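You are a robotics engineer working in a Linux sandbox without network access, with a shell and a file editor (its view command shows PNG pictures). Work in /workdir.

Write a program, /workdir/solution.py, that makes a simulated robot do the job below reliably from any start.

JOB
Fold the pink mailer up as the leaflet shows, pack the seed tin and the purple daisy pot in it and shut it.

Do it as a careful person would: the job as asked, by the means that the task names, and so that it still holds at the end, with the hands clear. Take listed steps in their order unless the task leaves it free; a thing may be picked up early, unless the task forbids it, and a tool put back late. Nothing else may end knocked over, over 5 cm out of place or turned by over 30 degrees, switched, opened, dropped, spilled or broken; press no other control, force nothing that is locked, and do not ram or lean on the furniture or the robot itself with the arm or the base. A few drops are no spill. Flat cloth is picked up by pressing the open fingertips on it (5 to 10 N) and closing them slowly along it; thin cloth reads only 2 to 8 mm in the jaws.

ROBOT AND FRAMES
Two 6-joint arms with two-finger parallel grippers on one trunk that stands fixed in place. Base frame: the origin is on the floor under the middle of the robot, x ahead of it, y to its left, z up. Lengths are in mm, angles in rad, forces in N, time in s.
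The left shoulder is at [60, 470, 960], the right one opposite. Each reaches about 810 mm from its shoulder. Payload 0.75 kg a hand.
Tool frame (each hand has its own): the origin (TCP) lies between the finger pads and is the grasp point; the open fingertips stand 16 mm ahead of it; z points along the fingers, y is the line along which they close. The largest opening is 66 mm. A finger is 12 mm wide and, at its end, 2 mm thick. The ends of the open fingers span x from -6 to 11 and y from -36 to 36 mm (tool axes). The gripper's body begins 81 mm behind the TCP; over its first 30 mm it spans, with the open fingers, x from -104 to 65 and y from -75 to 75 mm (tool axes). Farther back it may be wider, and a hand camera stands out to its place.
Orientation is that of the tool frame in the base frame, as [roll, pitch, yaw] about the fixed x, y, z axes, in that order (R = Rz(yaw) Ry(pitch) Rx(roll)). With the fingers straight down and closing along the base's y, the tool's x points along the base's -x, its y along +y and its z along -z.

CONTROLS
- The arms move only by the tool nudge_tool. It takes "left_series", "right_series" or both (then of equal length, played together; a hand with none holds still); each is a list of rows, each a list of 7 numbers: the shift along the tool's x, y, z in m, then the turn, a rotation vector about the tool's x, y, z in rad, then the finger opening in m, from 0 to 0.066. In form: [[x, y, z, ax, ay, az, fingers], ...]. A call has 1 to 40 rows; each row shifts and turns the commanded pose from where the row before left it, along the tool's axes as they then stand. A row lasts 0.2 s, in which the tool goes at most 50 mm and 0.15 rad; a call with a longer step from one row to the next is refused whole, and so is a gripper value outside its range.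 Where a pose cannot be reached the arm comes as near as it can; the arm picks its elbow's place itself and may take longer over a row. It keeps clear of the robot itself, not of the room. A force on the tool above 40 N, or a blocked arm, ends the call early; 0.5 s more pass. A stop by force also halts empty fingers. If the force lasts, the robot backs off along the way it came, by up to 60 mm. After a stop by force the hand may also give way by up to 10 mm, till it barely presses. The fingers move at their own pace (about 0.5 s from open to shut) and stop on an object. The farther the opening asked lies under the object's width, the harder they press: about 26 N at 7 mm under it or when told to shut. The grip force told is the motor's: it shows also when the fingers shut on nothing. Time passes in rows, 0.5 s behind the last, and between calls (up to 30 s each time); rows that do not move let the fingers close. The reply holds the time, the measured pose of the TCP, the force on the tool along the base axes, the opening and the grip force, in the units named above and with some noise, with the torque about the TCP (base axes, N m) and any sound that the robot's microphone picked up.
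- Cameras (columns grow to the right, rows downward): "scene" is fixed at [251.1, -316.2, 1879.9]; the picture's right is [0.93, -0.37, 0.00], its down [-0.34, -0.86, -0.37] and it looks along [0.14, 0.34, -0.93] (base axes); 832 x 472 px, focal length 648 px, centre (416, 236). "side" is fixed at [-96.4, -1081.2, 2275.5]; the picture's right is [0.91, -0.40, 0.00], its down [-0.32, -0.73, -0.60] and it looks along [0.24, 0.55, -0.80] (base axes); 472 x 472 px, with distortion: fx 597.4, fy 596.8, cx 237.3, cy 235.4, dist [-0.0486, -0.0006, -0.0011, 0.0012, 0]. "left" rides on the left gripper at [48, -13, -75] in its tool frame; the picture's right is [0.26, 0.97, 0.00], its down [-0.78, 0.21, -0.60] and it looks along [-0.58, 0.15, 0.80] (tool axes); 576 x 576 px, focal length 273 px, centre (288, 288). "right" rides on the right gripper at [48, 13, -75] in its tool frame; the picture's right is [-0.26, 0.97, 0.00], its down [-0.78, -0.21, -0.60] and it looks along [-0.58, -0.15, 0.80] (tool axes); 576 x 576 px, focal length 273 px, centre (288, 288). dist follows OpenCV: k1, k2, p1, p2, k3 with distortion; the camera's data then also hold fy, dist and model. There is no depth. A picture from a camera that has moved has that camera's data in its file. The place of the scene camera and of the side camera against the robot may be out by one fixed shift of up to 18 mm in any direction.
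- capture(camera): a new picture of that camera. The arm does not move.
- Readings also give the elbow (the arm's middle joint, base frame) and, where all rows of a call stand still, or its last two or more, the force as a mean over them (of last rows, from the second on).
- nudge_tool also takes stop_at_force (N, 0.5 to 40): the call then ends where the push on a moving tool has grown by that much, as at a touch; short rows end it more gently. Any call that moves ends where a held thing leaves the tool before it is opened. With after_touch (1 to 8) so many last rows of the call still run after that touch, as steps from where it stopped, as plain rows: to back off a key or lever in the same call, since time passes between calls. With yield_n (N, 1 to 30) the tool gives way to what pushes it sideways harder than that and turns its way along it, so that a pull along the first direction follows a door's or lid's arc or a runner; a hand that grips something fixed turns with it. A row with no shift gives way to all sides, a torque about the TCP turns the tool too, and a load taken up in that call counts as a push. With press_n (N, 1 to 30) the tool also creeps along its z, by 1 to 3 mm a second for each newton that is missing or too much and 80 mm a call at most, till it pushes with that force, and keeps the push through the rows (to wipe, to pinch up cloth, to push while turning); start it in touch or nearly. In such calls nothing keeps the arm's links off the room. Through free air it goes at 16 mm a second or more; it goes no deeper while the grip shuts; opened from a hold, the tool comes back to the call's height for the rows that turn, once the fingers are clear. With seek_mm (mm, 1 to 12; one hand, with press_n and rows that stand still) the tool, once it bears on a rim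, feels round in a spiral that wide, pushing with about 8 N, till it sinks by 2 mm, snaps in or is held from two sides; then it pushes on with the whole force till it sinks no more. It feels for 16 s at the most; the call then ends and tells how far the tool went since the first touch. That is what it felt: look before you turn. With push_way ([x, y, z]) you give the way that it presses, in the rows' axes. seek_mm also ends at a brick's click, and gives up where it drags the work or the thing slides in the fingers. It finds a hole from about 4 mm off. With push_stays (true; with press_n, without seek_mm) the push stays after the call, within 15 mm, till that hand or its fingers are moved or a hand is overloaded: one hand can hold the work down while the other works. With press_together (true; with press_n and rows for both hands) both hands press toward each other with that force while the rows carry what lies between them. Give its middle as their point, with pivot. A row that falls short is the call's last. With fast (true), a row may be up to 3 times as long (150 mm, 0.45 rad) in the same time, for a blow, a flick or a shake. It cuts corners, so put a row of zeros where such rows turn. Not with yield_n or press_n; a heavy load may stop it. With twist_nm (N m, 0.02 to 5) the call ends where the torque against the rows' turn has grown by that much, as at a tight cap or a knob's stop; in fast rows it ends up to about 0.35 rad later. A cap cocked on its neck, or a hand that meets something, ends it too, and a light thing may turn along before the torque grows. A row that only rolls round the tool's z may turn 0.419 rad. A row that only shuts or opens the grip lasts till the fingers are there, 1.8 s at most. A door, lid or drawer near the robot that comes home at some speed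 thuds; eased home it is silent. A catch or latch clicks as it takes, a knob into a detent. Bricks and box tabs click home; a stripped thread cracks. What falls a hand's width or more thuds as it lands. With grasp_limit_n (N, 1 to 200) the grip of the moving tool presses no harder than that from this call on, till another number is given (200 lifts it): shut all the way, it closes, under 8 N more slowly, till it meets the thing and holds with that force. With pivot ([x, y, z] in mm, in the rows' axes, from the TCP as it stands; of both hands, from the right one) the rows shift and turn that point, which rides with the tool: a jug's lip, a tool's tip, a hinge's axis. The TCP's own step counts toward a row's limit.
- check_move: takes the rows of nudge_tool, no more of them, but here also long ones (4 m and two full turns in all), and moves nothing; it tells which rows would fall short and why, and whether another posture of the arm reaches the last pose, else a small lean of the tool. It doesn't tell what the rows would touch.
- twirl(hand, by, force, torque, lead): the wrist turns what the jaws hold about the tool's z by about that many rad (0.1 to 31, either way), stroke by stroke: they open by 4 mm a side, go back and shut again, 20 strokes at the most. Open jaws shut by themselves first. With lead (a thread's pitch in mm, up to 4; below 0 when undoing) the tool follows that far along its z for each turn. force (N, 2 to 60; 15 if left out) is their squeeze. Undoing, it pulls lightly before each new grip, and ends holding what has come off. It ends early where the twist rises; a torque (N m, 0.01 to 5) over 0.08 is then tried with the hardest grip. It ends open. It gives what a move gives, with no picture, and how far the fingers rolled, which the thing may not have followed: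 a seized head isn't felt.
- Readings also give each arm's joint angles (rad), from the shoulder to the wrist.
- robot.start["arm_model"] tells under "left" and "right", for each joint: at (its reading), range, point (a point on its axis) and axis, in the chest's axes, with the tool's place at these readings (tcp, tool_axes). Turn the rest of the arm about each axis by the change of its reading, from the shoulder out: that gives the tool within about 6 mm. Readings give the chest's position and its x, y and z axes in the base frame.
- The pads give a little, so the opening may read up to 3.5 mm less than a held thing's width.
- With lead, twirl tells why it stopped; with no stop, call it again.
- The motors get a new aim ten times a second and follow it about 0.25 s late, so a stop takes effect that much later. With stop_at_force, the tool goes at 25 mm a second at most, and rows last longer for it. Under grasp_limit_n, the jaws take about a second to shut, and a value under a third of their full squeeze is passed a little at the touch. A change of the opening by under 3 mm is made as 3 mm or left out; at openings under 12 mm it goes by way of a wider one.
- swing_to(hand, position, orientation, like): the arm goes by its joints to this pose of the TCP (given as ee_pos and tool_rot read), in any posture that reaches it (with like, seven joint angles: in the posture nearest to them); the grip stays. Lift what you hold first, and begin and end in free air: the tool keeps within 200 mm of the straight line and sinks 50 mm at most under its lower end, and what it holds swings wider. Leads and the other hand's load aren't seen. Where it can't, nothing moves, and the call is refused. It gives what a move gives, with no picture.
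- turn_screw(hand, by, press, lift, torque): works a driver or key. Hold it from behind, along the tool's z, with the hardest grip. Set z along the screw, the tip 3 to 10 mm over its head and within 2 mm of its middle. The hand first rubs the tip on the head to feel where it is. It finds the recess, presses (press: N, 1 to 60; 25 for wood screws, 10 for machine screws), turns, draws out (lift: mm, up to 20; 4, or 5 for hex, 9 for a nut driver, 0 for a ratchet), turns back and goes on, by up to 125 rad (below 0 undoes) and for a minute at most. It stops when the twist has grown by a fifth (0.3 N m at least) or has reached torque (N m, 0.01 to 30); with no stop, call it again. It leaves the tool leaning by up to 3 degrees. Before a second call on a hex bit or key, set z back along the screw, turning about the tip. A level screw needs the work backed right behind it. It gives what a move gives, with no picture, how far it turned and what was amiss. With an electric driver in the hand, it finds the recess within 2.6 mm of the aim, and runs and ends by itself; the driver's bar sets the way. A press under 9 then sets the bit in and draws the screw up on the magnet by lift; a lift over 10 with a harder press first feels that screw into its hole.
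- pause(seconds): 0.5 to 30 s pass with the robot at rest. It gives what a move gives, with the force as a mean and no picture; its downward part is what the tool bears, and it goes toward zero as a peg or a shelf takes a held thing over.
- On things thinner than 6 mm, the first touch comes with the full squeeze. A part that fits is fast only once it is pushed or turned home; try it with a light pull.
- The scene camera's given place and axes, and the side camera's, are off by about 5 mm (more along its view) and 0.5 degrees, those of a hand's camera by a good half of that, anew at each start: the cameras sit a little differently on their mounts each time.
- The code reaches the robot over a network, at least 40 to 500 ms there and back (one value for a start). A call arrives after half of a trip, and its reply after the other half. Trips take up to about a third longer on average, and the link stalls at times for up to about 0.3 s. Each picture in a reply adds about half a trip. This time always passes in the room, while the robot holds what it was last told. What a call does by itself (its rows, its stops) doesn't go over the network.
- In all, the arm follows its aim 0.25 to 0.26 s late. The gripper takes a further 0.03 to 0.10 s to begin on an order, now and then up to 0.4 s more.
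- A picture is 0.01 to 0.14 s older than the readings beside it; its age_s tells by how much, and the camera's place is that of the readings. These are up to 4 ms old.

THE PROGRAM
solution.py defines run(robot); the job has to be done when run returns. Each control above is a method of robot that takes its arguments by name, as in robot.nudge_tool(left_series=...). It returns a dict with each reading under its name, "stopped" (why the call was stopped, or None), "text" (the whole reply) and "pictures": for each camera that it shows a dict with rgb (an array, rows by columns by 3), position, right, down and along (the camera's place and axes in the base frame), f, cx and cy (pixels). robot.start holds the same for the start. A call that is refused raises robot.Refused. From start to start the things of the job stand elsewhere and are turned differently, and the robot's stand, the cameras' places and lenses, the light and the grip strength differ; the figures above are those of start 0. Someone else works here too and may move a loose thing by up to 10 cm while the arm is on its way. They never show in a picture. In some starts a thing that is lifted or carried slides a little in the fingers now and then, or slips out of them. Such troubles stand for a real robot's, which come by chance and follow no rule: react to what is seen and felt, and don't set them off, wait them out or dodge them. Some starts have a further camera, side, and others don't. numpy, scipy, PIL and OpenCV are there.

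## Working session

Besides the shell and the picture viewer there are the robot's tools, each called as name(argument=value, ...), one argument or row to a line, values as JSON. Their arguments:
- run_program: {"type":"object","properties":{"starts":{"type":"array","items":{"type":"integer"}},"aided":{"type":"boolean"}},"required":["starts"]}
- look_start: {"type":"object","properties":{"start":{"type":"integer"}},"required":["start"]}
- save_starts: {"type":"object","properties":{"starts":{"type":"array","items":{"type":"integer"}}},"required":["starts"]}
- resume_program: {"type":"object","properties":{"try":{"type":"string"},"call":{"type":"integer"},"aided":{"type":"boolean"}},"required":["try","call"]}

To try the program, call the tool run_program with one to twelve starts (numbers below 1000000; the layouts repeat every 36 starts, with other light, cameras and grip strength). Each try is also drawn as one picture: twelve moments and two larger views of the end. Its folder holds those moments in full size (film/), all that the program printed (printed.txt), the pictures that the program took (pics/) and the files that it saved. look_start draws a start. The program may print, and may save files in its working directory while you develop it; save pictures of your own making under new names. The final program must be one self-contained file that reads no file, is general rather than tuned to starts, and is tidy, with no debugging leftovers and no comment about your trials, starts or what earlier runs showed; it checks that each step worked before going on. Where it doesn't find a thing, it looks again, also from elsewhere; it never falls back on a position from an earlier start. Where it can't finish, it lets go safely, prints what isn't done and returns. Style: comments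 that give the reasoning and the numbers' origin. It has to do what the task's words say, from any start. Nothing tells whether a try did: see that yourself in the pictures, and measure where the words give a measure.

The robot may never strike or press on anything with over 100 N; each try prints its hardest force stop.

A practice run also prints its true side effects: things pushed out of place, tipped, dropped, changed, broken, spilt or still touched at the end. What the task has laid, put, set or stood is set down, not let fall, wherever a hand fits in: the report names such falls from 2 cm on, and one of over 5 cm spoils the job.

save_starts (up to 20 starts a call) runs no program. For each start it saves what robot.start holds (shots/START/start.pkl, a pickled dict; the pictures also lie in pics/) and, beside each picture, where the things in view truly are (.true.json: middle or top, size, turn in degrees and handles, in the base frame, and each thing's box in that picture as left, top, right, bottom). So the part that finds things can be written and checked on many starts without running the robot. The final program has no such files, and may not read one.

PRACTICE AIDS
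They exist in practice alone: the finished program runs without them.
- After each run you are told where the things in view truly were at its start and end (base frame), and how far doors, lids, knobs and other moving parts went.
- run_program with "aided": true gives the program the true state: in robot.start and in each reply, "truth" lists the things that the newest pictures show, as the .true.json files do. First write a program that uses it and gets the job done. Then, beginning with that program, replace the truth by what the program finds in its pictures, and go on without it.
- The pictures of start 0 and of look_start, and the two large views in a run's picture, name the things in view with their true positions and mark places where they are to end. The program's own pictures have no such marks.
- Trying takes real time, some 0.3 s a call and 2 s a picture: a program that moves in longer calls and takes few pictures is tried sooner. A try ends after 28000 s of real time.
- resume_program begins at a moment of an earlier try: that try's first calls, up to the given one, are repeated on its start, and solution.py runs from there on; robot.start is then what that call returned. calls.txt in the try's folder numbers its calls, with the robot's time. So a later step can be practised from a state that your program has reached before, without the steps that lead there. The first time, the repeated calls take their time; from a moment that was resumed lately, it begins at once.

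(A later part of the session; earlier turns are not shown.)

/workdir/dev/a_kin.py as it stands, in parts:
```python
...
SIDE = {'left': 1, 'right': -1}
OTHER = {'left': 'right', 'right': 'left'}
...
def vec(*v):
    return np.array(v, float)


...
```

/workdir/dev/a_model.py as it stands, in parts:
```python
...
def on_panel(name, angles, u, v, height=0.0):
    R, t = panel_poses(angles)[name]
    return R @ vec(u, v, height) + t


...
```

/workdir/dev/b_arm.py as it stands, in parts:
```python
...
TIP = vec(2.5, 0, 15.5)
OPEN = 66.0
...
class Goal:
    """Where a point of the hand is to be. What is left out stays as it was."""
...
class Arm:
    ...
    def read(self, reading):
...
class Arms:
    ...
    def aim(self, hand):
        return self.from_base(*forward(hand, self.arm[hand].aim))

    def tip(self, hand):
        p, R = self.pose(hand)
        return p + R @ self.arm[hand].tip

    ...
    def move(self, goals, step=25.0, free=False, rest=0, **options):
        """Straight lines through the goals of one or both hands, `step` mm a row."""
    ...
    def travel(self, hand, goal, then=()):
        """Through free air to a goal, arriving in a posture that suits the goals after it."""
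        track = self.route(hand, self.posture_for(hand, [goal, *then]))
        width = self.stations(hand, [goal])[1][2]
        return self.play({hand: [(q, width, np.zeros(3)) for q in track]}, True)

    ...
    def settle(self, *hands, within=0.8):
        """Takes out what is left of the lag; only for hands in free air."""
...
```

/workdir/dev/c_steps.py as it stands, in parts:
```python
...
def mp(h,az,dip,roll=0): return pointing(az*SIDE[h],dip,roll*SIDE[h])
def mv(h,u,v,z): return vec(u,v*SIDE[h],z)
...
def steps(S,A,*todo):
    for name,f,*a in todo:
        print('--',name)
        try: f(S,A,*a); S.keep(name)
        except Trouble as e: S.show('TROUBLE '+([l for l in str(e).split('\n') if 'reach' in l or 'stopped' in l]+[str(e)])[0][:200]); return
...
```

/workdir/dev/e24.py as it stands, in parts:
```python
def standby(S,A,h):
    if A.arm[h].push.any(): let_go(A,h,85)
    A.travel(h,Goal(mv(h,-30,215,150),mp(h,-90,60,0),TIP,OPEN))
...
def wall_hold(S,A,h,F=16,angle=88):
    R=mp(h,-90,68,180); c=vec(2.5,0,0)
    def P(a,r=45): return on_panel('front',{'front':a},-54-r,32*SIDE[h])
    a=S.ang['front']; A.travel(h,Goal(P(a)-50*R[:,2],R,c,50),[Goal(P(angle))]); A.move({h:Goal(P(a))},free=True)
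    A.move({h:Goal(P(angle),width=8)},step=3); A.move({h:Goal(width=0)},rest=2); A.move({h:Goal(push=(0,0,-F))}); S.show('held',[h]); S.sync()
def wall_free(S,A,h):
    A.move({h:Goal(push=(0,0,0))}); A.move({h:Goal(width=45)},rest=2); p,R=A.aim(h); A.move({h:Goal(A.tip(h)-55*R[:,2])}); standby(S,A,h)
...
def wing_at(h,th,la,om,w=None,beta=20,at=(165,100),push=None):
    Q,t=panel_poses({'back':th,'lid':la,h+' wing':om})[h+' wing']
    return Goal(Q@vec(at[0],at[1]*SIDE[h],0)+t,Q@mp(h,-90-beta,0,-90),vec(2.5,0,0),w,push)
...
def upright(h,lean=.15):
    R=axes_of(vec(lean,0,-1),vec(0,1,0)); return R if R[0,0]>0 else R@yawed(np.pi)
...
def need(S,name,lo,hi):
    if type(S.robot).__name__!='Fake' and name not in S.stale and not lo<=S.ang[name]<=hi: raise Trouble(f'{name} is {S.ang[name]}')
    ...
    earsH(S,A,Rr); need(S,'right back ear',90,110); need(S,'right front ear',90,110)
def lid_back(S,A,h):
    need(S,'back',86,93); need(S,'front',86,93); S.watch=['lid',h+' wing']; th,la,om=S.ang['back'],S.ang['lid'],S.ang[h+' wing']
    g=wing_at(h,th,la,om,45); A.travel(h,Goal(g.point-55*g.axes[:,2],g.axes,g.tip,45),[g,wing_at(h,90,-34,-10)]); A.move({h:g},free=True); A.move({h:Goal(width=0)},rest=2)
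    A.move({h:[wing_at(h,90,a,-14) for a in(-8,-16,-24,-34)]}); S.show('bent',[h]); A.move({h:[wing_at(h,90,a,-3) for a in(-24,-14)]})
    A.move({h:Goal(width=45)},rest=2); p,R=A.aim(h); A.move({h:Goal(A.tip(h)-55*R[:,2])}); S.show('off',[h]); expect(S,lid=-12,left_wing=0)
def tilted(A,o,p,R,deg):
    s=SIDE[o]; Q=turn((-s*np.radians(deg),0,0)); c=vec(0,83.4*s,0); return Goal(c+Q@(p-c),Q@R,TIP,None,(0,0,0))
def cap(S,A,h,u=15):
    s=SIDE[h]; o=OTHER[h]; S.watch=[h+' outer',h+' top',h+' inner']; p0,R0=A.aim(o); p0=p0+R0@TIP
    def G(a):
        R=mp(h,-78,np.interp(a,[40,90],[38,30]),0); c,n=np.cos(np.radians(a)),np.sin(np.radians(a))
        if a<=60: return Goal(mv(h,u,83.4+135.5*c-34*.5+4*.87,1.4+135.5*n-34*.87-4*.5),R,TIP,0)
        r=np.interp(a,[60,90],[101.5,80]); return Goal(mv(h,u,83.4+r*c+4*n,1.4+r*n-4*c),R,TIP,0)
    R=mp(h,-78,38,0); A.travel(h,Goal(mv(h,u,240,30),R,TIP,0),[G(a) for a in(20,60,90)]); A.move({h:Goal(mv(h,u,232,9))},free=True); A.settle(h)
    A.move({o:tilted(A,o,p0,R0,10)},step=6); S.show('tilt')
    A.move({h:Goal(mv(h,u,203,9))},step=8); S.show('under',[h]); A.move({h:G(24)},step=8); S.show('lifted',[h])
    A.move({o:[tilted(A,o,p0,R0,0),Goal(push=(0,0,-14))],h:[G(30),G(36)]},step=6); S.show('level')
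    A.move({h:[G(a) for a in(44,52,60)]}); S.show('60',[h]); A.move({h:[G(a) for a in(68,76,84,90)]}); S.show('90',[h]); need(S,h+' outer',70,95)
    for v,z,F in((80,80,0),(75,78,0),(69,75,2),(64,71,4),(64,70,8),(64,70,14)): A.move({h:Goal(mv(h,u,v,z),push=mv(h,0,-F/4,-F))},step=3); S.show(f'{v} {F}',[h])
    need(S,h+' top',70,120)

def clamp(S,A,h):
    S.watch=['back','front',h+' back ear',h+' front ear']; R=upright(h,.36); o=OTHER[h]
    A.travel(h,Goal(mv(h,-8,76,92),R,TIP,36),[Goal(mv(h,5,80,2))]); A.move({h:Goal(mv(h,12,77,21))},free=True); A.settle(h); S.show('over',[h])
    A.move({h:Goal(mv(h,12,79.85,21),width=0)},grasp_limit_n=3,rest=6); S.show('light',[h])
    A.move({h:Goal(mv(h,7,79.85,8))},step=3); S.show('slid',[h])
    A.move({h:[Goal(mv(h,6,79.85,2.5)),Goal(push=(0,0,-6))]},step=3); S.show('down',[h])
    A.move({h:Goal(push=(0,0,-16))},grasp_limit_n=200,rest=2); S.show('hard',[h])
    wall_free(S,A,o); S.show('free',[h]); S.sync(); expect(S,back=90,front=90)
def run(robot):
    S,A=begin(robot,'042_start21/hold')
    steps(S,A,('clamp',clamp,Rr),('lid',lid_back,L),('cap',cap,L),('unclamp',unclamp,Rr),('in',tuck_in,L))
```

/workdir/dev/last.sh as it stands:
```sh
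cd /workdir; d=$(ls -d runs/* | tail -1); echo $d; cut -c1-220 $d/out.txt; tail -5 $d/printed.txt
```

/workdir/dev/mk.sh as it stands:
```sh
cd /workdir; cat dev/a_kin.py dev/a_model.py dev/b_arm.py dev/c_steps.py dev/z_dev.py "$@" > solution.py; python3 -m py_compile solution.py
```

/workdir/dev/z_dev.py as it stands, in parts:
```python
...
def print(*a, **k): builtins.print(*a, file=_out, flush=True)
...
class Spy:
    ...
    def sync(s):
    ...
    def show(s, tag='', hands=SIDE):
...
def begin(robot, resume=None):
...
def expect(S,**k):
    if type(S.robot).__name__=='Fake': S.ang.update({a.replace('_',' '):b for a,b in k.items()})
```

resume_program(
  try="042_start21",
  call=201,
  aided=true,
)

```text
start 21: the program ran to its end; ended at 510 s after 14 calls; force stops 0; side effects: gift box right back ear is still touched; picture: runs/043_start21/film.png
truly, at the start (base frame, mm): pink mailer middle [344.0, 71.0, 741.0], turned -89.0 degrees; seed tin middle [460.0, -129.0, 749.0], turned 55.0 degrees; pink mailer inside top [348.0, 71.0, 743.0], turned -89.0 degrees; purple daisy pot middle [611.0, -109.0, 758.0], turned -142.0 degrees; pink mailer left back ear middle [427.0, 176.0, 741.0], turned to 0.0 degrees (shut 90.0, open 0.0); pink mailer left outer wall middle [342.0, 187.0, 741.0], turned to -0.0 degrees (shut 90.0, open 0.0); pink mailer left wall top middle [341.0, 223.0, 741.0], turned to 0.0 degrees (shut 90.0, open 0.0); pink mailer back wall middle [430.0, 73.0, 741.0], turned to -0.0 degrees (shut 90.0, open 0.0); pink mailer left inner wall middle [341.0, 258.0, 741.0], turned to 0.0 degrees (shut 90.0, open 0.0); pink mailer left front ear middle [257.0, 174.0, 741.0], turned to -0.0 degrees (shut 90.0,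 open 0.0); pink mailer left lid wing middle [514.0, 170.0, 741.0], turned to 0.0 degrees (shut 90.0, open 0.0); pink mailer front wall middle [258.0, 70.0, 741.0], turned to -0.0 degrees (shut 90.0, open 0.0); pink mailer lid middle [515.0, 74.0, 741.0], turned to -0.0 degrees (shut 90.0, open 0.0); pink mailer right back ear middle [430.0, -31.0, 741.0], turned to 0.0 degrees (shut 90.0, open 0.0); pink mailer right outer wall middle [345.0, -45.0, 741.0], turned to -0.0 degrees (shut 90.0, open 0.0); pink mailer right lid wing middle [517.0, -22.0, 741.0], turned to 0.0 degrees (shut 90.0, open 0.0)
truly, at the end (base frame, mm): pink mailer middle [385.0, 49.0, 741.0], turned -88.0 degrees; seed tin middle [531.0, -191.0, 749.0], turned 55.0 degrees; pink mailer inside top [389.0, 49.0, 743.0], turned -88.0 degrees; purple daisy pot middle [611.0, -109.0, 758.0], turned -142.0 degrees; pink mailer right back ear middle [417.0, -30.0, 771.0], turned to 88.3 degrees (shut 90.0, open 0.0); pink mailer right outer wall middle [389.0, -67.0, 741.0], turned to 0.0 degrees (shut 90.0, open 0.0); pink mailer right front ear middle [349.0, -32.0, 778.0], turned to 88.4 degrees (shut 90.0, open 0.0); pink mailer right wall top middle [390.0, -102.0, 742.0], turned to 0.7 degrees (shut 90.0, open 0.0); pink mailer back wall middle [438.0, 51.0, 774.0], turned to 92.6 degrees (shut 90.0, open 0.0); pink mailer front wall middle [323.0, 48.0, 773.0], turned to 74.9 degrees (shut 90.0, open 0.0); pink mailer right inner wall middle [391.0, -138.0, 742.0], turned to -0.0 degrees (shut 90.0, open 0.0); pink mailer right lid wing middle [437.0, -45.0, 859.0], turned to 0.0 degrees (shut 90.0, open 0.0); pink mailer lid middle [434.0, 51.0, 859.0], turned to 0.1 degrees (shut 90.0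, open 0.0); pink mailer left lid wing middle [428.0, 146.0, 859.0], turned to 8.0 degrees (shut 90.0, open 0.0); pink mailer left back ear middle [412.0, 125.0, 772.0], turned to 100.9 degrees (shut 90.0, open 0.0); pink mailer left front ear middle [344.0, 124.0, 778.0], turned to 100.9 degrees (shut 90.0, open 0.0)
truly, parts that move: pink mailer left back ear turns from 90 (shut) to 0 (open) degrees: 0 at the start, 0 to 104.1 on the way, 100.9 at the end; pink mailer left outer wall turns from 90 (shut) to 0 (open) degrees: -0 at the start, -0 to 0.1 on the way, 0.1 at the end; pink mailer left wall top turns from 90 (shut) to 0 (open) degrees: 0 at the start, -0.2 to 0 on the way, -0.2 at the end; pink mailer back wall turns from 90 (shut) to 0 (open) degrees: -0 at the start, -0 to 92.6 on the way, 92.6 at the end; pink mailer left inner wall turns from 90 (shut) to 0 (open) degrees: 0 at the start, 0 to 0.3 on the way, 0.3 at the end; pink mailer left front ear turns from 90 (shut) to 0 (open) degrees: -0 at the start, -0 to 104.8 on the way, 100.9 at the end; pink mailer left lid wing turns from 90 (shut) to 0 (open) degrees: 0 at the start, 0 to 8 on the way, 8 at the end; pink mailer front wall turns from 90 (shut) to 0 (open) degrees: -0 at the start, -0 to 89.9 on the way, 74.9 at the end
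```

```bash
cd /workdir; sh dev/last.sh
```

```text
runs/043_start21
-- clamp
207 over |r [ 12.8 -74.9  22. ] e[0.8 2.1 1. ] F[ 5  7 -3] w36.0 box[0 0 2] 0 0 front=90 back=74 LFE=101 LBE=101 LW=8 RT=1 RFE=101 RBE=95
208 light |r [ 13.3 -78.7  20.7] e[ 1.3  1.1 -0.3] F[ 5 10 -4] w7.9 box[0 0 2] 0 0 RFE=92 RBE=90
209 slid |r [  8.2 -77.4  10.8] e[1.2 2.5 2.8] F[1 0 3] w2.9 box[0 0 1] 0 0 back=86 RFE=88 RBE=88
210 down |r [  6.3 -77.4   3.9] e[0.3 2.5 1.4] F[3 4 7] w3.1 box[0 0 1] 0 0 back=93
211 hard |r [  5.6 -77.5   2.8] e[-0.4  2.4  0.3] F[ 0 -1 14] w2.0 box[0 0 1] 0 0
215 free |r [  5.4 -77.3   2.8] e[-0.6  2.6  0.3] F[ 1  0 18] w2.0 box[0 0 1] 0 0 front=75
CHECKPOINT clamp 215
-- lid
215 TROUBLE front is 74.9 |l [-30.5 214.5 148.5] e[-0.4 -0.6 -1.5] F[ 6 -3 -2] |r [  5.1 -77.2   2.8] e[-0.6  2.6  0.3] F[ 1  0 18] w2.0 box[0 0 1] 0 0
```

```bash
cd /workdir; python3 - <<'E'
from PIL import Image, ImageEnhance
im=Image.open('runs/043_start21/film.png'); print(im.size)
c=im.crop((740,590,1180,1000)).resize((880,820)); c=c.point(lambda v:int(255*(v/255)**.55)); c.save('tmp/a.png')
import json
for t in json.load(open('shots/21/pics/000_scene.true.json'))['things']:
    if 'ear' in t['name'] or 'front wall' in t['name']: print(t)
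E
```

```text
(1280, 1000)
{'name': 'pink mailer left back ear', 'centre': [427.0, 176.0, 741.0], 'handles': [[423.0, 195.0, 741.0]], 'moves': 'turns', 'axis': [1.0, 0.02, 0.0], 'pivot': [430.0, 153.0, 741.0], 'now': 0.0, 'shut_open': [90.0, 0.0], 'box': [316, 220, 352, 253]}
{'name': 'pink mailer left front ear', 'centre': [257.0, 174.0, 741.0], 'handles': [[261.0, 192.0, 741.0]], 'moves': 'turns', 'axis': [1.0, 0.02, 0.0], 'pivot': [255.0, 150.0, 741.0], 'now': -0.0, 'shut_open': [90.0, 0.0], 'box': [282, 304, 318, 345]}
{'name': 'pink mailer front wall', 'centre': [258.0, 70.0, 741.0], 'moves': 'turns', 'axis': [-0.02, 1.0, 0.0], 'pivot': [290.0, 71.0, 741.0], 'now': -0.0, 'shut_open': [90.0, 0.0], 'box': [305, 311, 407, 375]}
{'name': 'pink mailer right back ear', 'centre': [430.0, -31.0, 741.0], 'handles': [[427.0, -49.0, 741.0]], 'moves': 'turns', 'axis': [-1.0, -0.02, 0.0], 'pivot': [432.0, -7.0, 741.0], 'now': 0.0, 'shut_open': [90.0, 0.0], 'box': [426, 249, 460, 287]}
```

View /workdir/tmp/a.png

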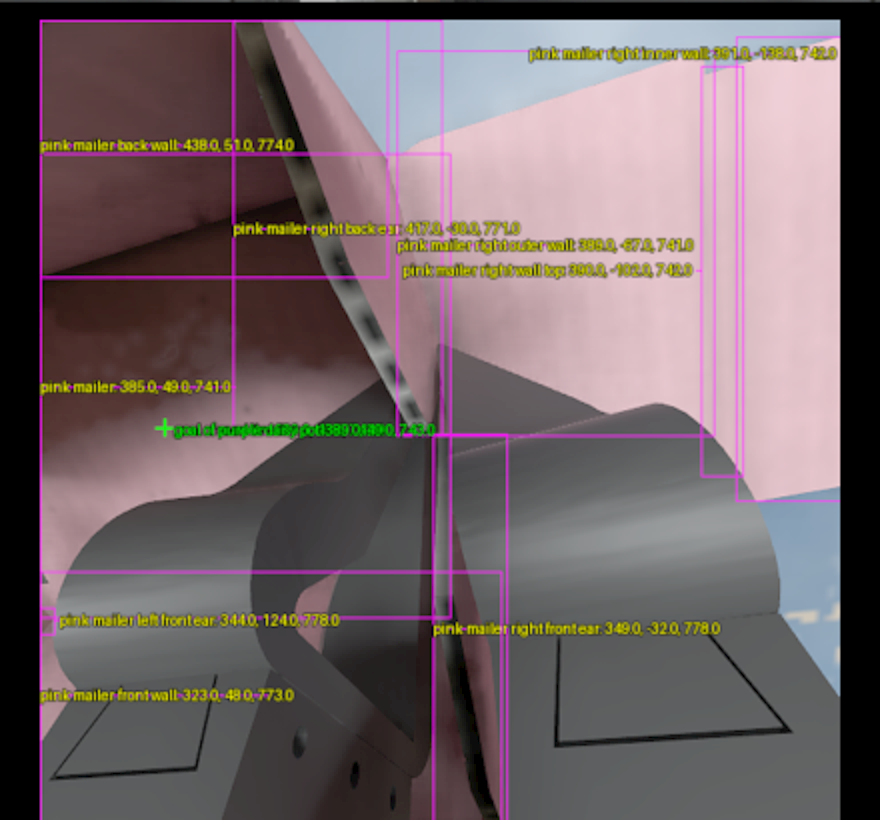

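```bash
cd /workdir; python3 - <<'E'
s=open('dev/e24.py').read()
s=s[:s.index('def run(robot):')]
s+='''
def probe(S,A,h):
    S.watch=['back','front',h+' back ear',h+' front ear']; R=upright(h,.1); o=OTHER[h]
    A.travel(h,Goal(mv(h,-8,76,92),R,TIP,36),[Goal(mv(h,5,80,2))]); A.move({h:Goal(mv(h,-2,77,7))},free=True); A.settle(h); S.show('over',[h])
    for lean,us in((.1,(-6,-3,-1,1,3,5,8,12,16)),(.3,(8,5,3,1))):
      for u in us:
        A.move({h:Goal(mv(h,u,79,6),upright(h,lean),width=22)},free=True); A.settle(h,within=.5); A.move({h:Goal(width=0)},rest=3); S.show(f'{lean} u{u} {A.arm[h].opening}',[h]); A.move({h:Goal(width=22)},rest=1)
def run(robot):
    S,A=begin(robot,'042_start21/hold')
    steps(S,A,('probe',probe,Rr))
'''
open('dev/e25.py','w').write(s)
E
sh dev/mk.sh dev/e25.py; python3 dev/fake.py 21
```

```text
dry ok 41 55.7
```

resume_program(
  try="042_start21",
  call=201,
  aided=true,
)

```text
start 21: the program ran to its end; ended at 585 s after 82 calls; force stops 0; side effects: gift box front is still touched; picture: runs/044_start21/film.png
truly, at the start (base frame, mm): pink mailer middle [344.0, 71.0, 741.0], turned -89.0 degrees; seed tin middle [460.0, -129.0, 749.0], turned 55.0 degrees; pink mailer inside top [348.0, 71.0, 743.0], turned -89.0 degrees; purple daisy pot middle [611.0, -109.0, 758.0], turned -142.0 degrees; pink mailer left back ear middle [427.0, 176.0, 741.0], turned to 0.0 degrees (shut 90.0, open 0.0); pink mailer left outer wall middle [342.0, 187.0, 741.0], turned to -0.0 degrees (shut 90.0, open 0.0); pink mailer left wall top middle [341.0, 223.0, 741.0], turned to 0.0 degrees (shut 90.0, open 0.0); pink mailer back wall middle [430.0, 73.0, 741.0], turned to -0.0 degrees (shut 90.0, open 0.0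); pink mailer left inner wall middle [341.0, 258.0, 741.0], turned to 0.0 degrees (shut 90.0, open 0.0); pink mailer left front ear middle [257.0, 174.0, 741.0], turned to -0.0 degrees (shut 90.0, open 0.0); pink mailer left lid wing middle [514.0, 170.0, 741.0], turned to 0.0 degrees (shut 90.0, open 0.0); pink mailer front wall middle [258.0, 70.0, 741.0], turned to -0.0 degrees (shut 90.0, open 0.0); pink mailer lid middle [515.0, 74.0, 741.0], turned to -0.0 degrees (shut 90.0, open 0.0); pink mailer right back ear middle [430.0, -31.0, 741.0], turned to 0.0 degrees (shut 90.0, open 0.0); pink mailer right outer wall middle [345.0, -45.0, 741.0], turned to -0.0 degrees (shut 90.0, open 0.0); pink mailer right lid wing middle [517.0, -22.0, 741.0], turned to 0.0 degrees (shut 90.0, open 0.0)
truly, at the end (base frame, mm): pink mailer middle [386.0, 49.0, 742.0], turned -88.0 degrees; seed tin middle [531.0, -191.0, 749.0], turned 55.0 degrees; pink mailer inside top [390.0, 49.0, 743.0], turned -88.0 degrees; purple daisy pot middle [611.0, -109.0, 758.0], turned -142.0 degrees; pink mailer right front ear middle [358.0, -32.0, 773.0], turned to 89.7 degrees (shut 90.0, open 0.0); pink mailer front wall middle [331.0, 48.0, 774.0], turned to 89.5 degrees (shut 90.0, open 0.0); pink mailer right outer wall middle [389.0, -67.0, 742.0], turned to -0.0 degrees (shut 90.0, open 0.0); pink mailer right back ear middle [428.0, -29.0, 778.0], turned to 90.9 degrees (shut 90.0, open 0.0); pink mailer left front ear middle [353.0, 124.0, 773.0], turned to 100.9 degrees (shut 90.0, open 0.0); pink mailer right wall top middle [390.0, -103.0, 742.0], turned to 0.7 degrees (shut 90.0, open 0.0); pink mailer left back ear middle [424.0, 126.0, 778.0], turned to 100.9 degrees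 (shut 90.0, open 0.0); pink mailer back wall middle [449.0, 51.0, 773.0], turned to 73.5 degrees (shut 90.0, open 0.0); pink mailer left outer wall middle [382.0, 165.0, 742.0], turned to 0.1 degrees (shut 90.0, open 0.0); pink mailer right inner wall middle [391.0, -138.0, 742.0], turned to -0.0 degrees (shut 90.0, open 0.0); pink mailer right lid wing middle [476.0, -44.0, 854.0], turned to 0.0 degrees (shut 90.0, open 0.0); pink mailer left wall top middle [381.0, 201.0, 742.0], turned to -0.2 degrees (shut 90.0, open 0.0)
truly, parts that move: pink mailer left back ear turns from 90 (shut) to 0 (open) degrees: 0 at the start, 0 to 100.9 on the way, 100.9 at the end; pink mailer left outer wall turns from 90 (shut) to 0 (open) degrees: -0 at the start, -0 to 0.1 on the way, 0.1 at the end; pink mailer left wall top turns from 90 (shut) to 0 (open) degrees: 0 at the start, -0.2 to 0 on the way, -0.2 at the end; pink mailer back wall turns from 90 (shut) to 0 (open) degrees: -0 at the start, -0 to 74 on the way, 73.5 at the end; pink mailer left inner wall turns from 90 (shut) to 0 (open) degrees: 0 at the start, 0 to 0.3 on the way, 0.3 at the end; pink mailer left front ear turns from 90 (shut) to 0 (open) degrees: -0 at the start, -0 to 100.9 on the way, 100.9 at the end; pink mailer left lid wing turns from 90 (shut) to 0 (open) degrees: 0 at the start, 0 to 8 on the way, 8 at the end; pink mailer front wall turns from 90 (shut) to 0 (open) degrees: -0 at the start, -0 to 90 on the way, 89.5 at the end
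```

```bash
cd /workdir; sh dev/last.sh
```

```text
runs/044_start21
-- probe
206 over |r [ -1.4 -74.6   9. ] e[0.6 2.4 2. ] F[ 0  0 -4] w36.0 box[0 0 2] 0 0 front=90 back=74 LFE=101 LBE=101 LW=8 RT=1 RFE=101 RBE=95
211 0.1 u-6 1.8 |r [ -7.4 -80.1   5.4] e[-1.4 -1.1 -0.6] F[ 2  3 -1] w1.8 box[0 0 2] 0 0 RFE=90
217 0.1 u-3 1.8 |r [ -0.4 -77.4   8.1] e[2.6 1.6 2.1] F[-5 -8  5] w1.8 box[0 0 2] 0 0 RFE=93
222 0.1 u-1 1.8 |r [ -1.2 -78.6   6. ] e[-0.2  0.4 -0. ] F[-3 -3  3] w1.8 box[0 0 2] 0 0 RFE=92
228 0.1 u1 1.8 |r [  0.5 -76.9   6.8] e[-0.5  2.1  0.8] F[ 7 11  0] w1.8 box[0 0 2] 0 0 RFE=94
234 0.1 u3 1.8 |r [  5.1 -77.3   8.6] e[2.1 1.7 2.6] F[2 1 0] w1.8 box[1 0 2] 0 0 RBE=93
240 0.1 u5 1.8 |r [  6.2 -78.3   7.2] e[1.2 0.7 1.2] F[ 7 10  0] w1.8 box[1 0 2] 0 0 RFE=93 RBE=92
246 0.1 u8 2.0 |r [  8.4 -78.7   6.5] e[0.4 0.3 0.5] F[4 5 0] w2.0 box[1 0 2] 0 0
252 0.1 u12 2.0 |r [ 12.5 -78.7   5.3] e[ 0.5  0.3 -0.7] F[1 1 4] w2.0 box[1 0 1] 0 0
258 0.1 u16 1.6 |r [ 15.9 -80.8   5.3] e[-0.1 -1.8 -0.7] F[5 6 0] w1.6 box[1 0 2] 0 0 RBE=89
264 0.3 u8 1.8 |r [  8.3 -78.7   6.6] e[0.3 0.3 0.6] F[-6 -7  3] w1.8 box[1 0 1] 0 0 RFE=90 RBE=91
270 0.3 u5 1.1 |r [  4.6 -79.    5.6] e[-0.4  0.  -0.4] F[-1 -1 -2] w1.1 box[1 0 2] 0 0 RFE=91
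276 0.3 u3 1.3 |r [  4.  -79.    8.5] e[1.  0.  2.5] F[ 7  9 -1] w1.3 box[1 0 2] 0 0
282 0.3 u1 1.8 |r [  1.3 -79.8   5.6] e[ 0.3 -0.8 -0.4] F[ 1  2 -1] w1.8 box[1 0 2] 0 0 RFE=90
CHECKPOINT probe 283
```

```bash
cd /workdir; python3 - <<'E'
s=open('dev/e24.py').read()
s=s[:s.index('def run(robot):')]
s+='''
def lid_back(S,A,h):
    S.watch=['lid',h+' wing']; th,la,om=S.ang['back'],S.ang['lid'],S.ang[h+' wing']
    g=wing_at(h,th,la,om,45); A.travel(h,Goal(g.point-55*g.axes[:,2],g.axes,g.tip,45),[g,wing_at(h,90,-34,-10)]); A.move({h:g},free=True); A.move({h:Goal(width=0)},rest=2)
    A.move({h:[wing_at(h,90,a,-14) for a in(-8,-16,-24,-38)]}); S.show('bent',[h]); A.move({h:[wing_at(h,86,a,-3) for a in(-24,-14)]})
    A.move({h:Goal(width=45)},rest=2); p,R=A.aim(h); A.move({h:Goal(A.tip(h)-55*R[:,2])}); S.show('off',[h]); expect(S,lid=-12,left_wing=0,back=78)
def flap_goal(h,a,u=15):
    R=mp(h,-78,np.interp(a,[40,90],[38,30]),0); c,n=np.cos(np.radians(a)),np.sin(np.radians(a))
    if a<=60: return Goal(mv(h,u,83.4+135.5*c-34*.5+4*.87,1.4+135.5*n-34*.87-4*.5),R,TIP,0)
    r=np.interp(a,[60,90],[101.5,80]); return Goal(mv(h,u,83.4+r*c+4*n,1.4+r*n-4*c),R,TIP,0)
def under(S,A,h,u=15):
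    o=OTHER[h]; S.watch=[h+' outer',h+' top',h+' inner']; p0,R0=A.aim(o); p0=p0+R0@TIP; G=lambda a:flap_goal(h,a)
    R=mp(h,-78,38,0); A.travel(h,Goal(mv(h,u,240,30),R,TIP,0),[G(a) for a in(20,60,90)]); A.move({h:Goal(mv(h,u,232,9))},free=True); A.settle(h)
    A.move({o:tilted(A,o,p0,R0,10)},step=6); S.show('tilt')
    A.move({h:Goal(mv(h,u,203,9))},step=8); S.show('under',[h]); A.move({h:G(24)},step=8); S.show('lifted',[h])
    A.move({o:[tilted(A,o,p0,R0,0),Goal(push=(0,0,-14))],h:[G(30),G(36)]},step=6); S.show('level')
    A.move({h:[G(a) for a in(44,52)]}); S.show('52',[h]); expect(S,**{h+' outer':52}); need(S,h+' outer',35,70); wall_free(S,A,o); S.show('free',[h]); S.sync(); expect(S,front=75)
def ear_press(S,A,h):
    S.watch=['back','front',h+' back ear',h+' front ear']; R=mp(h,-88,28,0); c=vec(10,0,3); f0,b0=S.ang['front'],S.ang['back']
    def G(f,b,F=0,up=0,less=0):
        P,Q=(on_panel(f'{h} {w} ear',{**S.ang,'front':f,'back':b},su*(54+55),(79.85+37)*SIDE[h]) for w,su in(('front',-1),('back',1)))
        return Goal((P+Q)/2+(0,0,up),R,c,float(np.clip(Q[0]-P[0]-12-less,0,OPEN)),(0,0,-F))
    g=G(f0,b0,0,14); A.travel(h,Goal(g.point-25*R[:,2],R,c,g.width),[G(90,90)]); A.move({h:g},free=True); A.settle(h); S.show('over',[h])
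    A.move({h:[G(f0,b0),G(f0,b0,5)]},step=4); S.show('touch',[h]); m=max(f0,b0)
    for a in(m,84,88,92): A.move({h:G(a,a,6)},step=3,rest=1); S.show(f'{a}',[h])
    A.move({h:[G(92,92,8,-1,6),G(92,92,14,-1,6)]},step=3,rest=1); S.show('tight',[h]); expect(S,front=91,back=91); need(S,'front',86,95); need(S,'back',86,95); S.sync()
def cap(S,A,h,u=15):
    S.watch=[h+' outer',h+' top',h+' inner','front','back']; G=lambda a:flap_goal(h,a)
    A.move({h:[G(a) for a in(60,68,76,84,90)]}); S.show('90',[h]); need(S,h+' outer',70,95)
    for v,z,F in((80,80,0),(75,78,0),(69,75,2),(64,71,4),(64,70,8),(64,70,14)): A.move({h:Goal(mv(h,u,v,z),push=mv(h,0,-F/4,-F))},step=3); S.show(f'{v} {F}',[h])
    expect(S,**{h+' outer':90,h+' top':90,h+' inner':10}); need(S,h+' top',70,120)
def unpress(S,A,h):
    A.move({h:[Goal(push=(0,0,0)),Goal(A.tip(h)+(0,0,15))]}); S.show('free')
def take(S,A): standby(S,A,L); wall_hold(S,A,Rr)
def run(robot):
    S,A=begin(robot,'042_start21/earsR')
    steps(S,A,('hold',take),('lid',lid_back,L),('under',under,L),('press',ear_press,Rr),('cap',cap,L),('unpress',unpress,Rr),('in',tuck_in,L))
'''
open('dev/e25.py','w').write(s)
E
sh dev/mk.sh dev/e25.py; python3 dev/fake.py 21; tail -3 tmp/out.txt; python3 dev/viz.py tmp/trace.pkl | cut -c1-260
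```

```text
dry ok 53 98.69999999999999
246 out |r [-22.  15.  95.] e[0. 0. 0.] F[0 1 0] LO? LT? LI? front? back?
247 off |l [ 15.  64. 100.] e[0. 0. 0.] F[0 0 0] LO? LT? LI? front? back?
CHECKPOINT in 247
202; held; r.fing+1-right front ear 1
206; bent; l.tip+1-left wing 0; l.tip-1-left wing -1; l.fing-1-left wing -1; r.fing+1-right front ear 1
209; off; r.fing+1-right front ear 1
212; tilt; r.fing+1-right front ear -4; r.fing-1-right front ear -3
213; under; l.tip+1-left inner 2; l.tip-1-left inner 2; r.fing+1-right front ear -4; r.fing-1-right front ear -3
214; lifted; r.fing+1-right front ear -4; r.fing-1-right front ear -3
215; level; r.fing+1-right front ear 1
216; 52; r.fing+1-right front ear 1
221; free; l.tip+1-left inner 2; l.fing+1-left inner -1; l.tip-1-left inner 1; l.fing-1-left inner -3
223; over; l.tip+1-left inner 2; l.fing+1-left inner -1; l.tip-1-left inner 1; l.fing-1-left inner -3
224; touch; l.tip+1-left inner 2; l.fing+1-left inner -1; l.tip-1-left inner 1; l.fing-1-left inner -3; r.tip+1-right front ear -2; r.fing+1-right front ear 1; r.tip-1-right back ear -1; r.fing-1-right back ear 1
225; 78; l.tip+1-left inner 2; l.fing+1-left inner -1; l.tip-1-left inner 1; l.fing-1-left inner -3; r.tip+1-right front ear -2; r.fing+1-right front ear 2; r.tip-1-right back ear -1; r.fing-1-right back ear 0
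226; 84; l.tip+1-left inner 2; l.fing+1-left inner -1; l.tip-1-left inner 1; l.fing-1-left inner -3; r.tip+1-right front ear -3; r.fing+1-right front ear 2; r.tip-1-right back ear -2; r.fing-1-right back ear 0
227; 88; l.tip+1-left inner 2; l.fing+1-left inner -1; l.tip-1-left inner 1; l.fing-1-left inner -3; r.tip+1-right front ear -3; r.fing+1-right front ear 2; r.tip-1-right back ear -3; r.fing-1-right back ear -0
228; 92; l.tip+1-left inner 2; l.fing+1-left inner -1; l.tip-1-left inner 1; l.fing-1-left inner -3; r.tip+1-right front ear 0; r.fing+1-right front ear 2; r.tip-1-right back ear -3; r.fing-1-right back ear -0
229; tight; l.tip+1-left inner 2; l.fing+1-left inner -1; l.tip-1-left inner 1; l.fing-1-left inner -3; r.tip+1-right front ear 2; r.tip-1-right back ear -1; r.fing-1-right back ear -0
230; 90; l.fing+1-left inner -10; l.fing-1-left inner -7; l.rail-left inner -2; l.cam-left inner -2; r.tip+1-right front ear -1; r.fing+1-right front ear 2; r.tip-1-right back ear -1; r.fing-1-right back ear 0; r.rail-right wing -3
231; 80 0; l.fing+1-left inner -7; l.fing-1-left inner -4; l.rail-left inner -3; l.cam-left inner -5; r.tip+1-right front ear -1; r.fing+1-right front ear 2; r.tip-1-right back ear -1; r.fing-1-right back ear 0; r.rail-right wing -3
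232; 75 0; l.fing+1-left inner -5; l.fing-1-left inner -2; l.rail-left inner -5; l.cam-left inner -7; r.tip+1-right front ear -1; r.fing+1-right front ear 2; r.tip-1-right back ear -1; r.fing-1-right back ear 0; r.rail-right wing -3
233; 69 2; l.fing+1-left inner -3; l.fing-1-left inner 0; l.rail-left inner -5; l.body-left inner -2; l.cam-left inner -9; r.tip+1-right front ear -1; r.fing+1-right front ear 2; r.tip-1-right back ear -1; r.fing-1-right back ear 0; r.rail-right wing -3
234; 64 4; l.fing+1-left inner -2; l.fing-1-left inner 2; l.rail-left inner -6; l.body-left inner -7; l.cam-left inner -10; r.tip+1-right front ear -1; r.fing+1-right front ear 2; r.tip-1-right back ear -1; r.fing-1-right back ear 0; r.rail-right wing -3
235; 64 8; l.fing+1-left inner -2; l.fing-1-left inner 1; l.rail-left inner -7; l.body-left inner -7; l.cam-left inner -10; r.tip+1-right front ear -1; r.fing+1-right front ear 2; r.tip-1-right back ear -1; r.fing-1-right back ear 0; r.rail-right wing -3
236; 64 14; l.fing+1-left inner -2; l.fing-1-left inner 1; l.rail-left inner -7; l.body-left inner -7; l.cam-left inner -10; r.tip+1-right front ear -1; r.fing+1-right front ear 2; r.tip-1-right back ear -1; r.fing-1-right back ear 0; r.rail-right wing -3
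237; free; l.tip+1-left outer 3; l.tip+1-left top 1; l.tip+1-left inner 1; l.fing+1-left outer 3; l.fing+1-left top 2; l.tip-1-left top 1; l.tip-1-left inner 1; l.fing-1-left outer 3; l.fing-1-left top 2; r.rail-right wing -3
239; in; l.tip+1-left outer 3; l.tip+1-left top 1; l.tip+1-left inner 1; l.fing+1-left outer 3; l.fing+1-left top 2; l.tip-1-left top 1; l.tip-1-left inner 1; l.fing-1-left outer 3; l.fing-1-left top 2; r.fing+1-left inner -10; r.fing-1-left inner -9; r.rail-r
240; a70 0; l.tip+1-left outer 3; l.tip+1-left top 1; l.tip+1-left inner 1; l.fing+1-left outer 3; l.fing+1-left top 2; l.tip-1-left top 1; l.tip-1-left inner 1; l.fing-1-left outer 3; l.fing-1-left top 2; r.fing+1-left inner -12; r.fing-1-left inner -10; l.ti
241; a80 0; l.tip+1-left outer 3; l.tip+1-left top 1; l.tip+1-left inner 1; l.fing+1-left outer 3; l.fing+1-left top 2; l.tip-1-left top 1; l.tip-1-left inner 1; l.fing-1-left outer 3; l.fing-1-left top 2; r.fing+1-left inner -13; r.fing-1-left inner -11; l.ti
242; a86 0; l.tip+1-left outer 3; l.tip+1-left top 1; l.tip+1-left inner 1; l.fing+1-left outer 3; l.fing+1-left top 2; l.tip-1-left top 1; l.tip-1-left inner 1; l.fing-1-left outer 3; l.fing-1-left top 2; r.tip+1-left front ear 1; r.fing+1-left inner -13; r.t
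243; a90 0; l.tip+1-left outer 3; l.tip+1-left top 1; l.tip+1-left inner 1; l.fing+1-left outer 3; l.fing+1-left top 2; l.tip-1-left top 1; l.tip-1-left inner 1; l.fing-1-left outer 3; l.fing-1-left top 2; r.tip+1-left front ear -1; r.fing+1-left inner -14; r.
244; a90 3; l.tip+1-left outer 3; l.tip+1-left top 1; l.tip+1-left inner 1; l.fing+1-left outer 3; l.fing+1-left top 2; l.tip-1-left top 1; l.tip-1-left inner 1; l.fing-1-left outer 3; l.fing-1-left top 2; r.tip+1-left front ear -1; r.fing+1-left inner -14; r.
245; a90 8; l.tip+1-left outer 3; l.tip+1-left top 1; l.tip+1-left inner 1; l.fing+1-left outer 3; l.fing+1-left top 2; l.tip-1-left top 1; l.tip-1-left inner 1; l.fing-1-left outer 3; l.fing-1-left top 2; r.tip+1-left front ear -1; r.fing+1-left inner -14; r.
246; out; l.tip+1-left outer 3; l.tip+1-left top 1; l.tip+1-left inner 1; l.fing+1-left outer 3; l.fing+1-left top 2; l.tip-1-left top 1; l.tip-1-left inner 1; l.fing-1-left outer 3; l.fing-1-left top 2
247; off
```

```bash
cd /workdir; sed -i 's/R=mp(h,-88,28,0); c=vec(10,0,3)/R=mp(h,-84,26,0); c=vec(10,0,3)/' dev/e25.py; sh dev/mk.sh dev/e25.py; python3 dev/fake.py 21; python3 dev/viz.py tmp/trace.pkl | grep -c 'r.rail-right wing -'
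```

```text
dry ok 53 99.69999999999999
0
```

resume_program(
  try="042_start21",
  call=194,
  aided=true,
)

```text
start 21: the program ran to its end; ended at 540 s after 41 calls; force stops 0; side effects: gift box right front ear is still touched; gift box right back ear is still touched; picture: runs/045_start21/film.png
truly, at the start (base frame, mm): pink mailer middle [344.0, 71.0, 741.0], turned -89.0 degrees; seed tin middle [460.0, -129.0, 749.0], turned 55.0 degrees; pink mailer inside top [348.0, 71.0, 743.0], turned -89.0 degrees; purple daisy pot middle [611.0, -109.0, 758.0], turned -142.0 degrees; pink mailer left back ear middle [427.0, 176.0, 741.0], turned to 0.0 degrees (shut 90.0, open 0.0); pink mailer left outer wall middle [342.0, 187.0, 741.0], turned to -0.0 degrees (shut 90.0, open 0.0); pink mailer left wall top middle [341.0, 223.0, 741.0], turned to 0.0 degrees (shut 90.0, open 0.0); pink mailer back wall middle [430.0, 73.0, 741.0], turned to -0.0 degrees (shut 90.0, open 0.0); pink mailer left inner wall middle [341.0, 258.0, 741.0], turned to 0.0 degrees (shut 90.0, open 0.0); pink mailer left front ear middle [257.0, 174.0, 741.0], turned to -0.0 degrees (shut 90.0, open 0.0); pink mailer left lid wing middle [514.0, 170.0, 741.0], turned to 0.0 degrees (shut 90.0, open 0.0); pink mailer front wall middle [258.0, 70.0, 741.0], turned to -0.0 degrees (shut 90.0, open 0.0); pink mailer lid middle [515.0, 74.0, 741.0], turned to -0.0 degrees (shut 90.0, open 0.0); pink mailer right back ear middle [430.0, -31.0, 741.0], turned to 0.0 degrees (shut 90.0, open 0.0); pink mailer right outer wall middle [345.0, -45.0, 741.0], turned to -0.0 degrees (shut 90.0, open 0.0); pink mailer right lid wing middle [517.0, -22.0, 741.0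], turned to 0.0 degrees (shut 90.0, open 0.0)
truly, at the end (base frame, mm): pink mailer middle [398.0, -20.0, 741.0], turned -87.0 degrees; seed tin middle [531.0, -191.0, 749.0], turned 55.0 degrees; pink mailer inside top [402.0, -19.0, 743.0], turned -87.0 degrees; purple daisy pot middle [611.0, -109.0, 758.0], turned -142.0 degrees; pink mailer right back ear middle [437.0, -95.0, 775.0], turned to 96.8 degrees (shut 90.0, open 0.0); pink mailer right front ear middle [367.0, -99.0, 776.0], turned to 95.6 degrees (shut 90.0, open 0.0); pink mailer left inner wall middle [387.0, 162.0, 774.0], turned to 1.0 degrees (shut 90.0, open 0.0); pink mailer right outer wall middle [404.0, -135.0, 742.0], turned to 0.5 degrees (shut 90.0, open 0.0); pink mailer right lid wing middle [481.0, -111.0, 856.0], turned to 0.0 degrees (shut 90.0, open 0.0); pink mailer right wall top middle [406.0, -171.0, 742.0], turned to 1.1 degrees (shut 90.0, open 0.0); pink mailer back wall middle [456.0, -16.0, 774.0], turned to 82.7 degrees (shut 90.0, open 0.0); pink mailer front wall middle [339.0, -23.0, 773.0], turned to 81.0 degrees (shut 90.0, open 0.0); pink mailer left wall top middle [389.0, 129.0, 763.0], turned to 0.9 degrees (shut 90.0, open 0.0); pink mailer lid middle [476.0, -15.0, 856.0], turned to -10.1 degrees (shut 90.0, open 0.0); pink mailer right inner wall middle [408.0, -206.0, 744.0], turned to 0.8 degrees (shut 90.0, open 0.0); pink mailer left outer wall middle [391.0, 95.0, 752.0], turned to 17.9 degrees (shut 90.0, open 0.0)
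truly, parts that move: pink mailer left back ear turns from 90 (shut) to 0 (open) degrees: 0 at the start, 0 to 104.1 on the way, 100.8 at the end; pink mailer left outer wall turns from 90 (shut) to 0 (open) degrees: -0 at the start, -0 to 44.1 on the way, 17.9 at the end; pink mailer left wall top turns from 90 (shut) to 0 (open) degrees: 0 at the start, -0.2 to 9.8 on the way, 0.9 at the end; pink mailer back wall turns from 90 (shut) to 0 (open) degrees: -0 at the start, -0 to 84.8 on the way, 82.7 at the end; pink mailer left inner wall turns from 90 (shut) to 0 (open) degrees: 0 at the start, 0 to 8.9 on the way, 1 at the end; pink mailer left front ear turns from 90 (shut) to 0 (open) degrees: -0 at the start, -0 to 104.8 on the way, 100.8 at the end; pink mailer left lid wing turns from 90 (shut) to 0 (open) degrees: 0 at the start, -13.1 to 8 on the way, -0.5 at the end; pink mailer front wall turns from 90 (shut) to 0 (open) degrees: -0 at the start, -0 to 90.9 on the way, 81 at the end
```

```bash
cd /workdir; sh dev/last.sh
```

```text
runs/045_start21
-- hold
202 held |r [-53.2 -32.9  46.3] e[ 2.4 -0.9 -0.1] F[-1  0 15] w1.8 box[-1  0  2] 1 0 front=90 back=74 LFE=101 LBE=101 LW=8 RT=1 RFE=96 RBE=95
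CHECKPOINT hold 202
-- lid
206 bent |l [ 96.1 102.3  99.8] e[8.4 3.1 1.3] F[-2  2  6] w2.0 box[0 0 1] 0 0 back=83 lid=-27 LW=-13
209 off |l [ 79.6 153.5 121.9] e[-1.8  1.8 -2.8] F[ 4 -1 -5] w44.6 box[0 0 1] 0 0 back=84 lid=-11 LW=0 lid?
CHECKPOINT lid 209
-- under
215 tilt |l [ 13.6 232.2   7.9] e[-1.4  0.2 -1.1] F[ 3 -2 -5] |r [-53.6 -34.   41.4] e[ 1.3 -2.3 -0.2] F[ 6  7 -4] w1.8 box[-2 -3 15] -1 8 lid=-10 RO=7
216 under |l [ 14.  203.6   6.8] e[-1.   0.6 -2.2] F[-3  2  5] box[-2 -3 16] -1 8
217 lifted |l [ 16.6 198.6  22.8] e[ 1.6  4.9 -2.2] F[ 4  1 -6] box[-1 -4 16] -1 8 LO=3 LT=2 LI=1
218 level |l [ 16.2 181.4  48.6] e[ 1.2  1.9 -0.9] F[ 0  2 -6] |r [-53.6 -26.3  31.7] e[ 1.3 -1.  -0.3] F[-5 -7 15] w1.8 box[-1 -1  1] -2 0 front=91 back=82 LO=26 LT=10 LI=9 RO=1
219 52 |l [ 16.  155.1  75. ] e[ 1.   1.8 -1.6] F[ 0  2 -3] box[-1 -1  2] -2 0 LO=43 LT=9 LI=8
224 free |l [ 17.3 152.5  78.5] e[ 2.3 -0.8  1.9] F[ 0  0 -3] box[  7 -69   1] -1 0 front=75 LO=18 LT=1 LI=1 RO=0 RI=1
CHECKPOINT under 224
-- press
229 over |r [ -4.9 -76.3  75.6] e[-1.1 -0.1 -0.9] F[-1  0 -4] w46.1 box[0 0 1] -0 0
230 touch |r [ -3.  -77.5  60.6] e[ 0.8 -1.3 -1.9] F[-2 -1  7] w45.9 box[0 0 2] -0 0 front=76
231 81.9321302301043 |r [  0.6 -78.4  58.2] e[ 0.6 -2.1 -2.9] F[-3 -1  6] w38.5 box[0 0 1] -0 0 front=79 RFE=95
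232 84 |r [  0.8 -79.2  57.2] e[ 0.8 -2.4 -2.7] F[-4 -2  6] w34.4 box[0 0 1] -0 0 front=80 RFE=94
233 88 |r [  2.1 -79.2  56. ] e[ 2.  -2.3 -1.7] F[-1 -1  6] w26.1 box[0 0 1] -0 0
234 92 |r [  2.3 -78.7  54.2] e[ 2.3 -1.9 -0.9] F[-3 -1  7] w17.6 box[ 0 -1  1] -0 0 RFE=95 RBE=96
235 tight |r [  1.9 -78.2  52.3] e[ 1.9 -1.9 -1.7] F[-2 -1 14] w11.2 box[ 0 -1  1] -0 0 front=81 back=83 RFE=96 RBE=97
235 TROUBLE front is 81.0 |l [ 10.6 220.8  80.4] e[ 2.9 -1.7  3.8] F[ 0  0 -1] |r [  1.9 -78.2  52.3] e[ 1.9 -1.9 -1.7] F[-2 -1 14] w11.2 box[ 0 -1  1] -0 0
```

```bash
cd /workdir; cat > dev/end.py <<'E'
import sys,glob
from PIL import Image
d=sorted(glob.glob('/workdir/runs/*'))[-1]
im=Image.open(d+'/film.png').convert('RGB'); c=im.crop((0,600,1280,1000)).point(lambda v:int(255*(v/255)**.6))
c.crop((740,0,1180,400)).resize((770,700)).save('/workdir/tmp/a.png')
E
python3 dev/end.py
```

```text
(no output)
```

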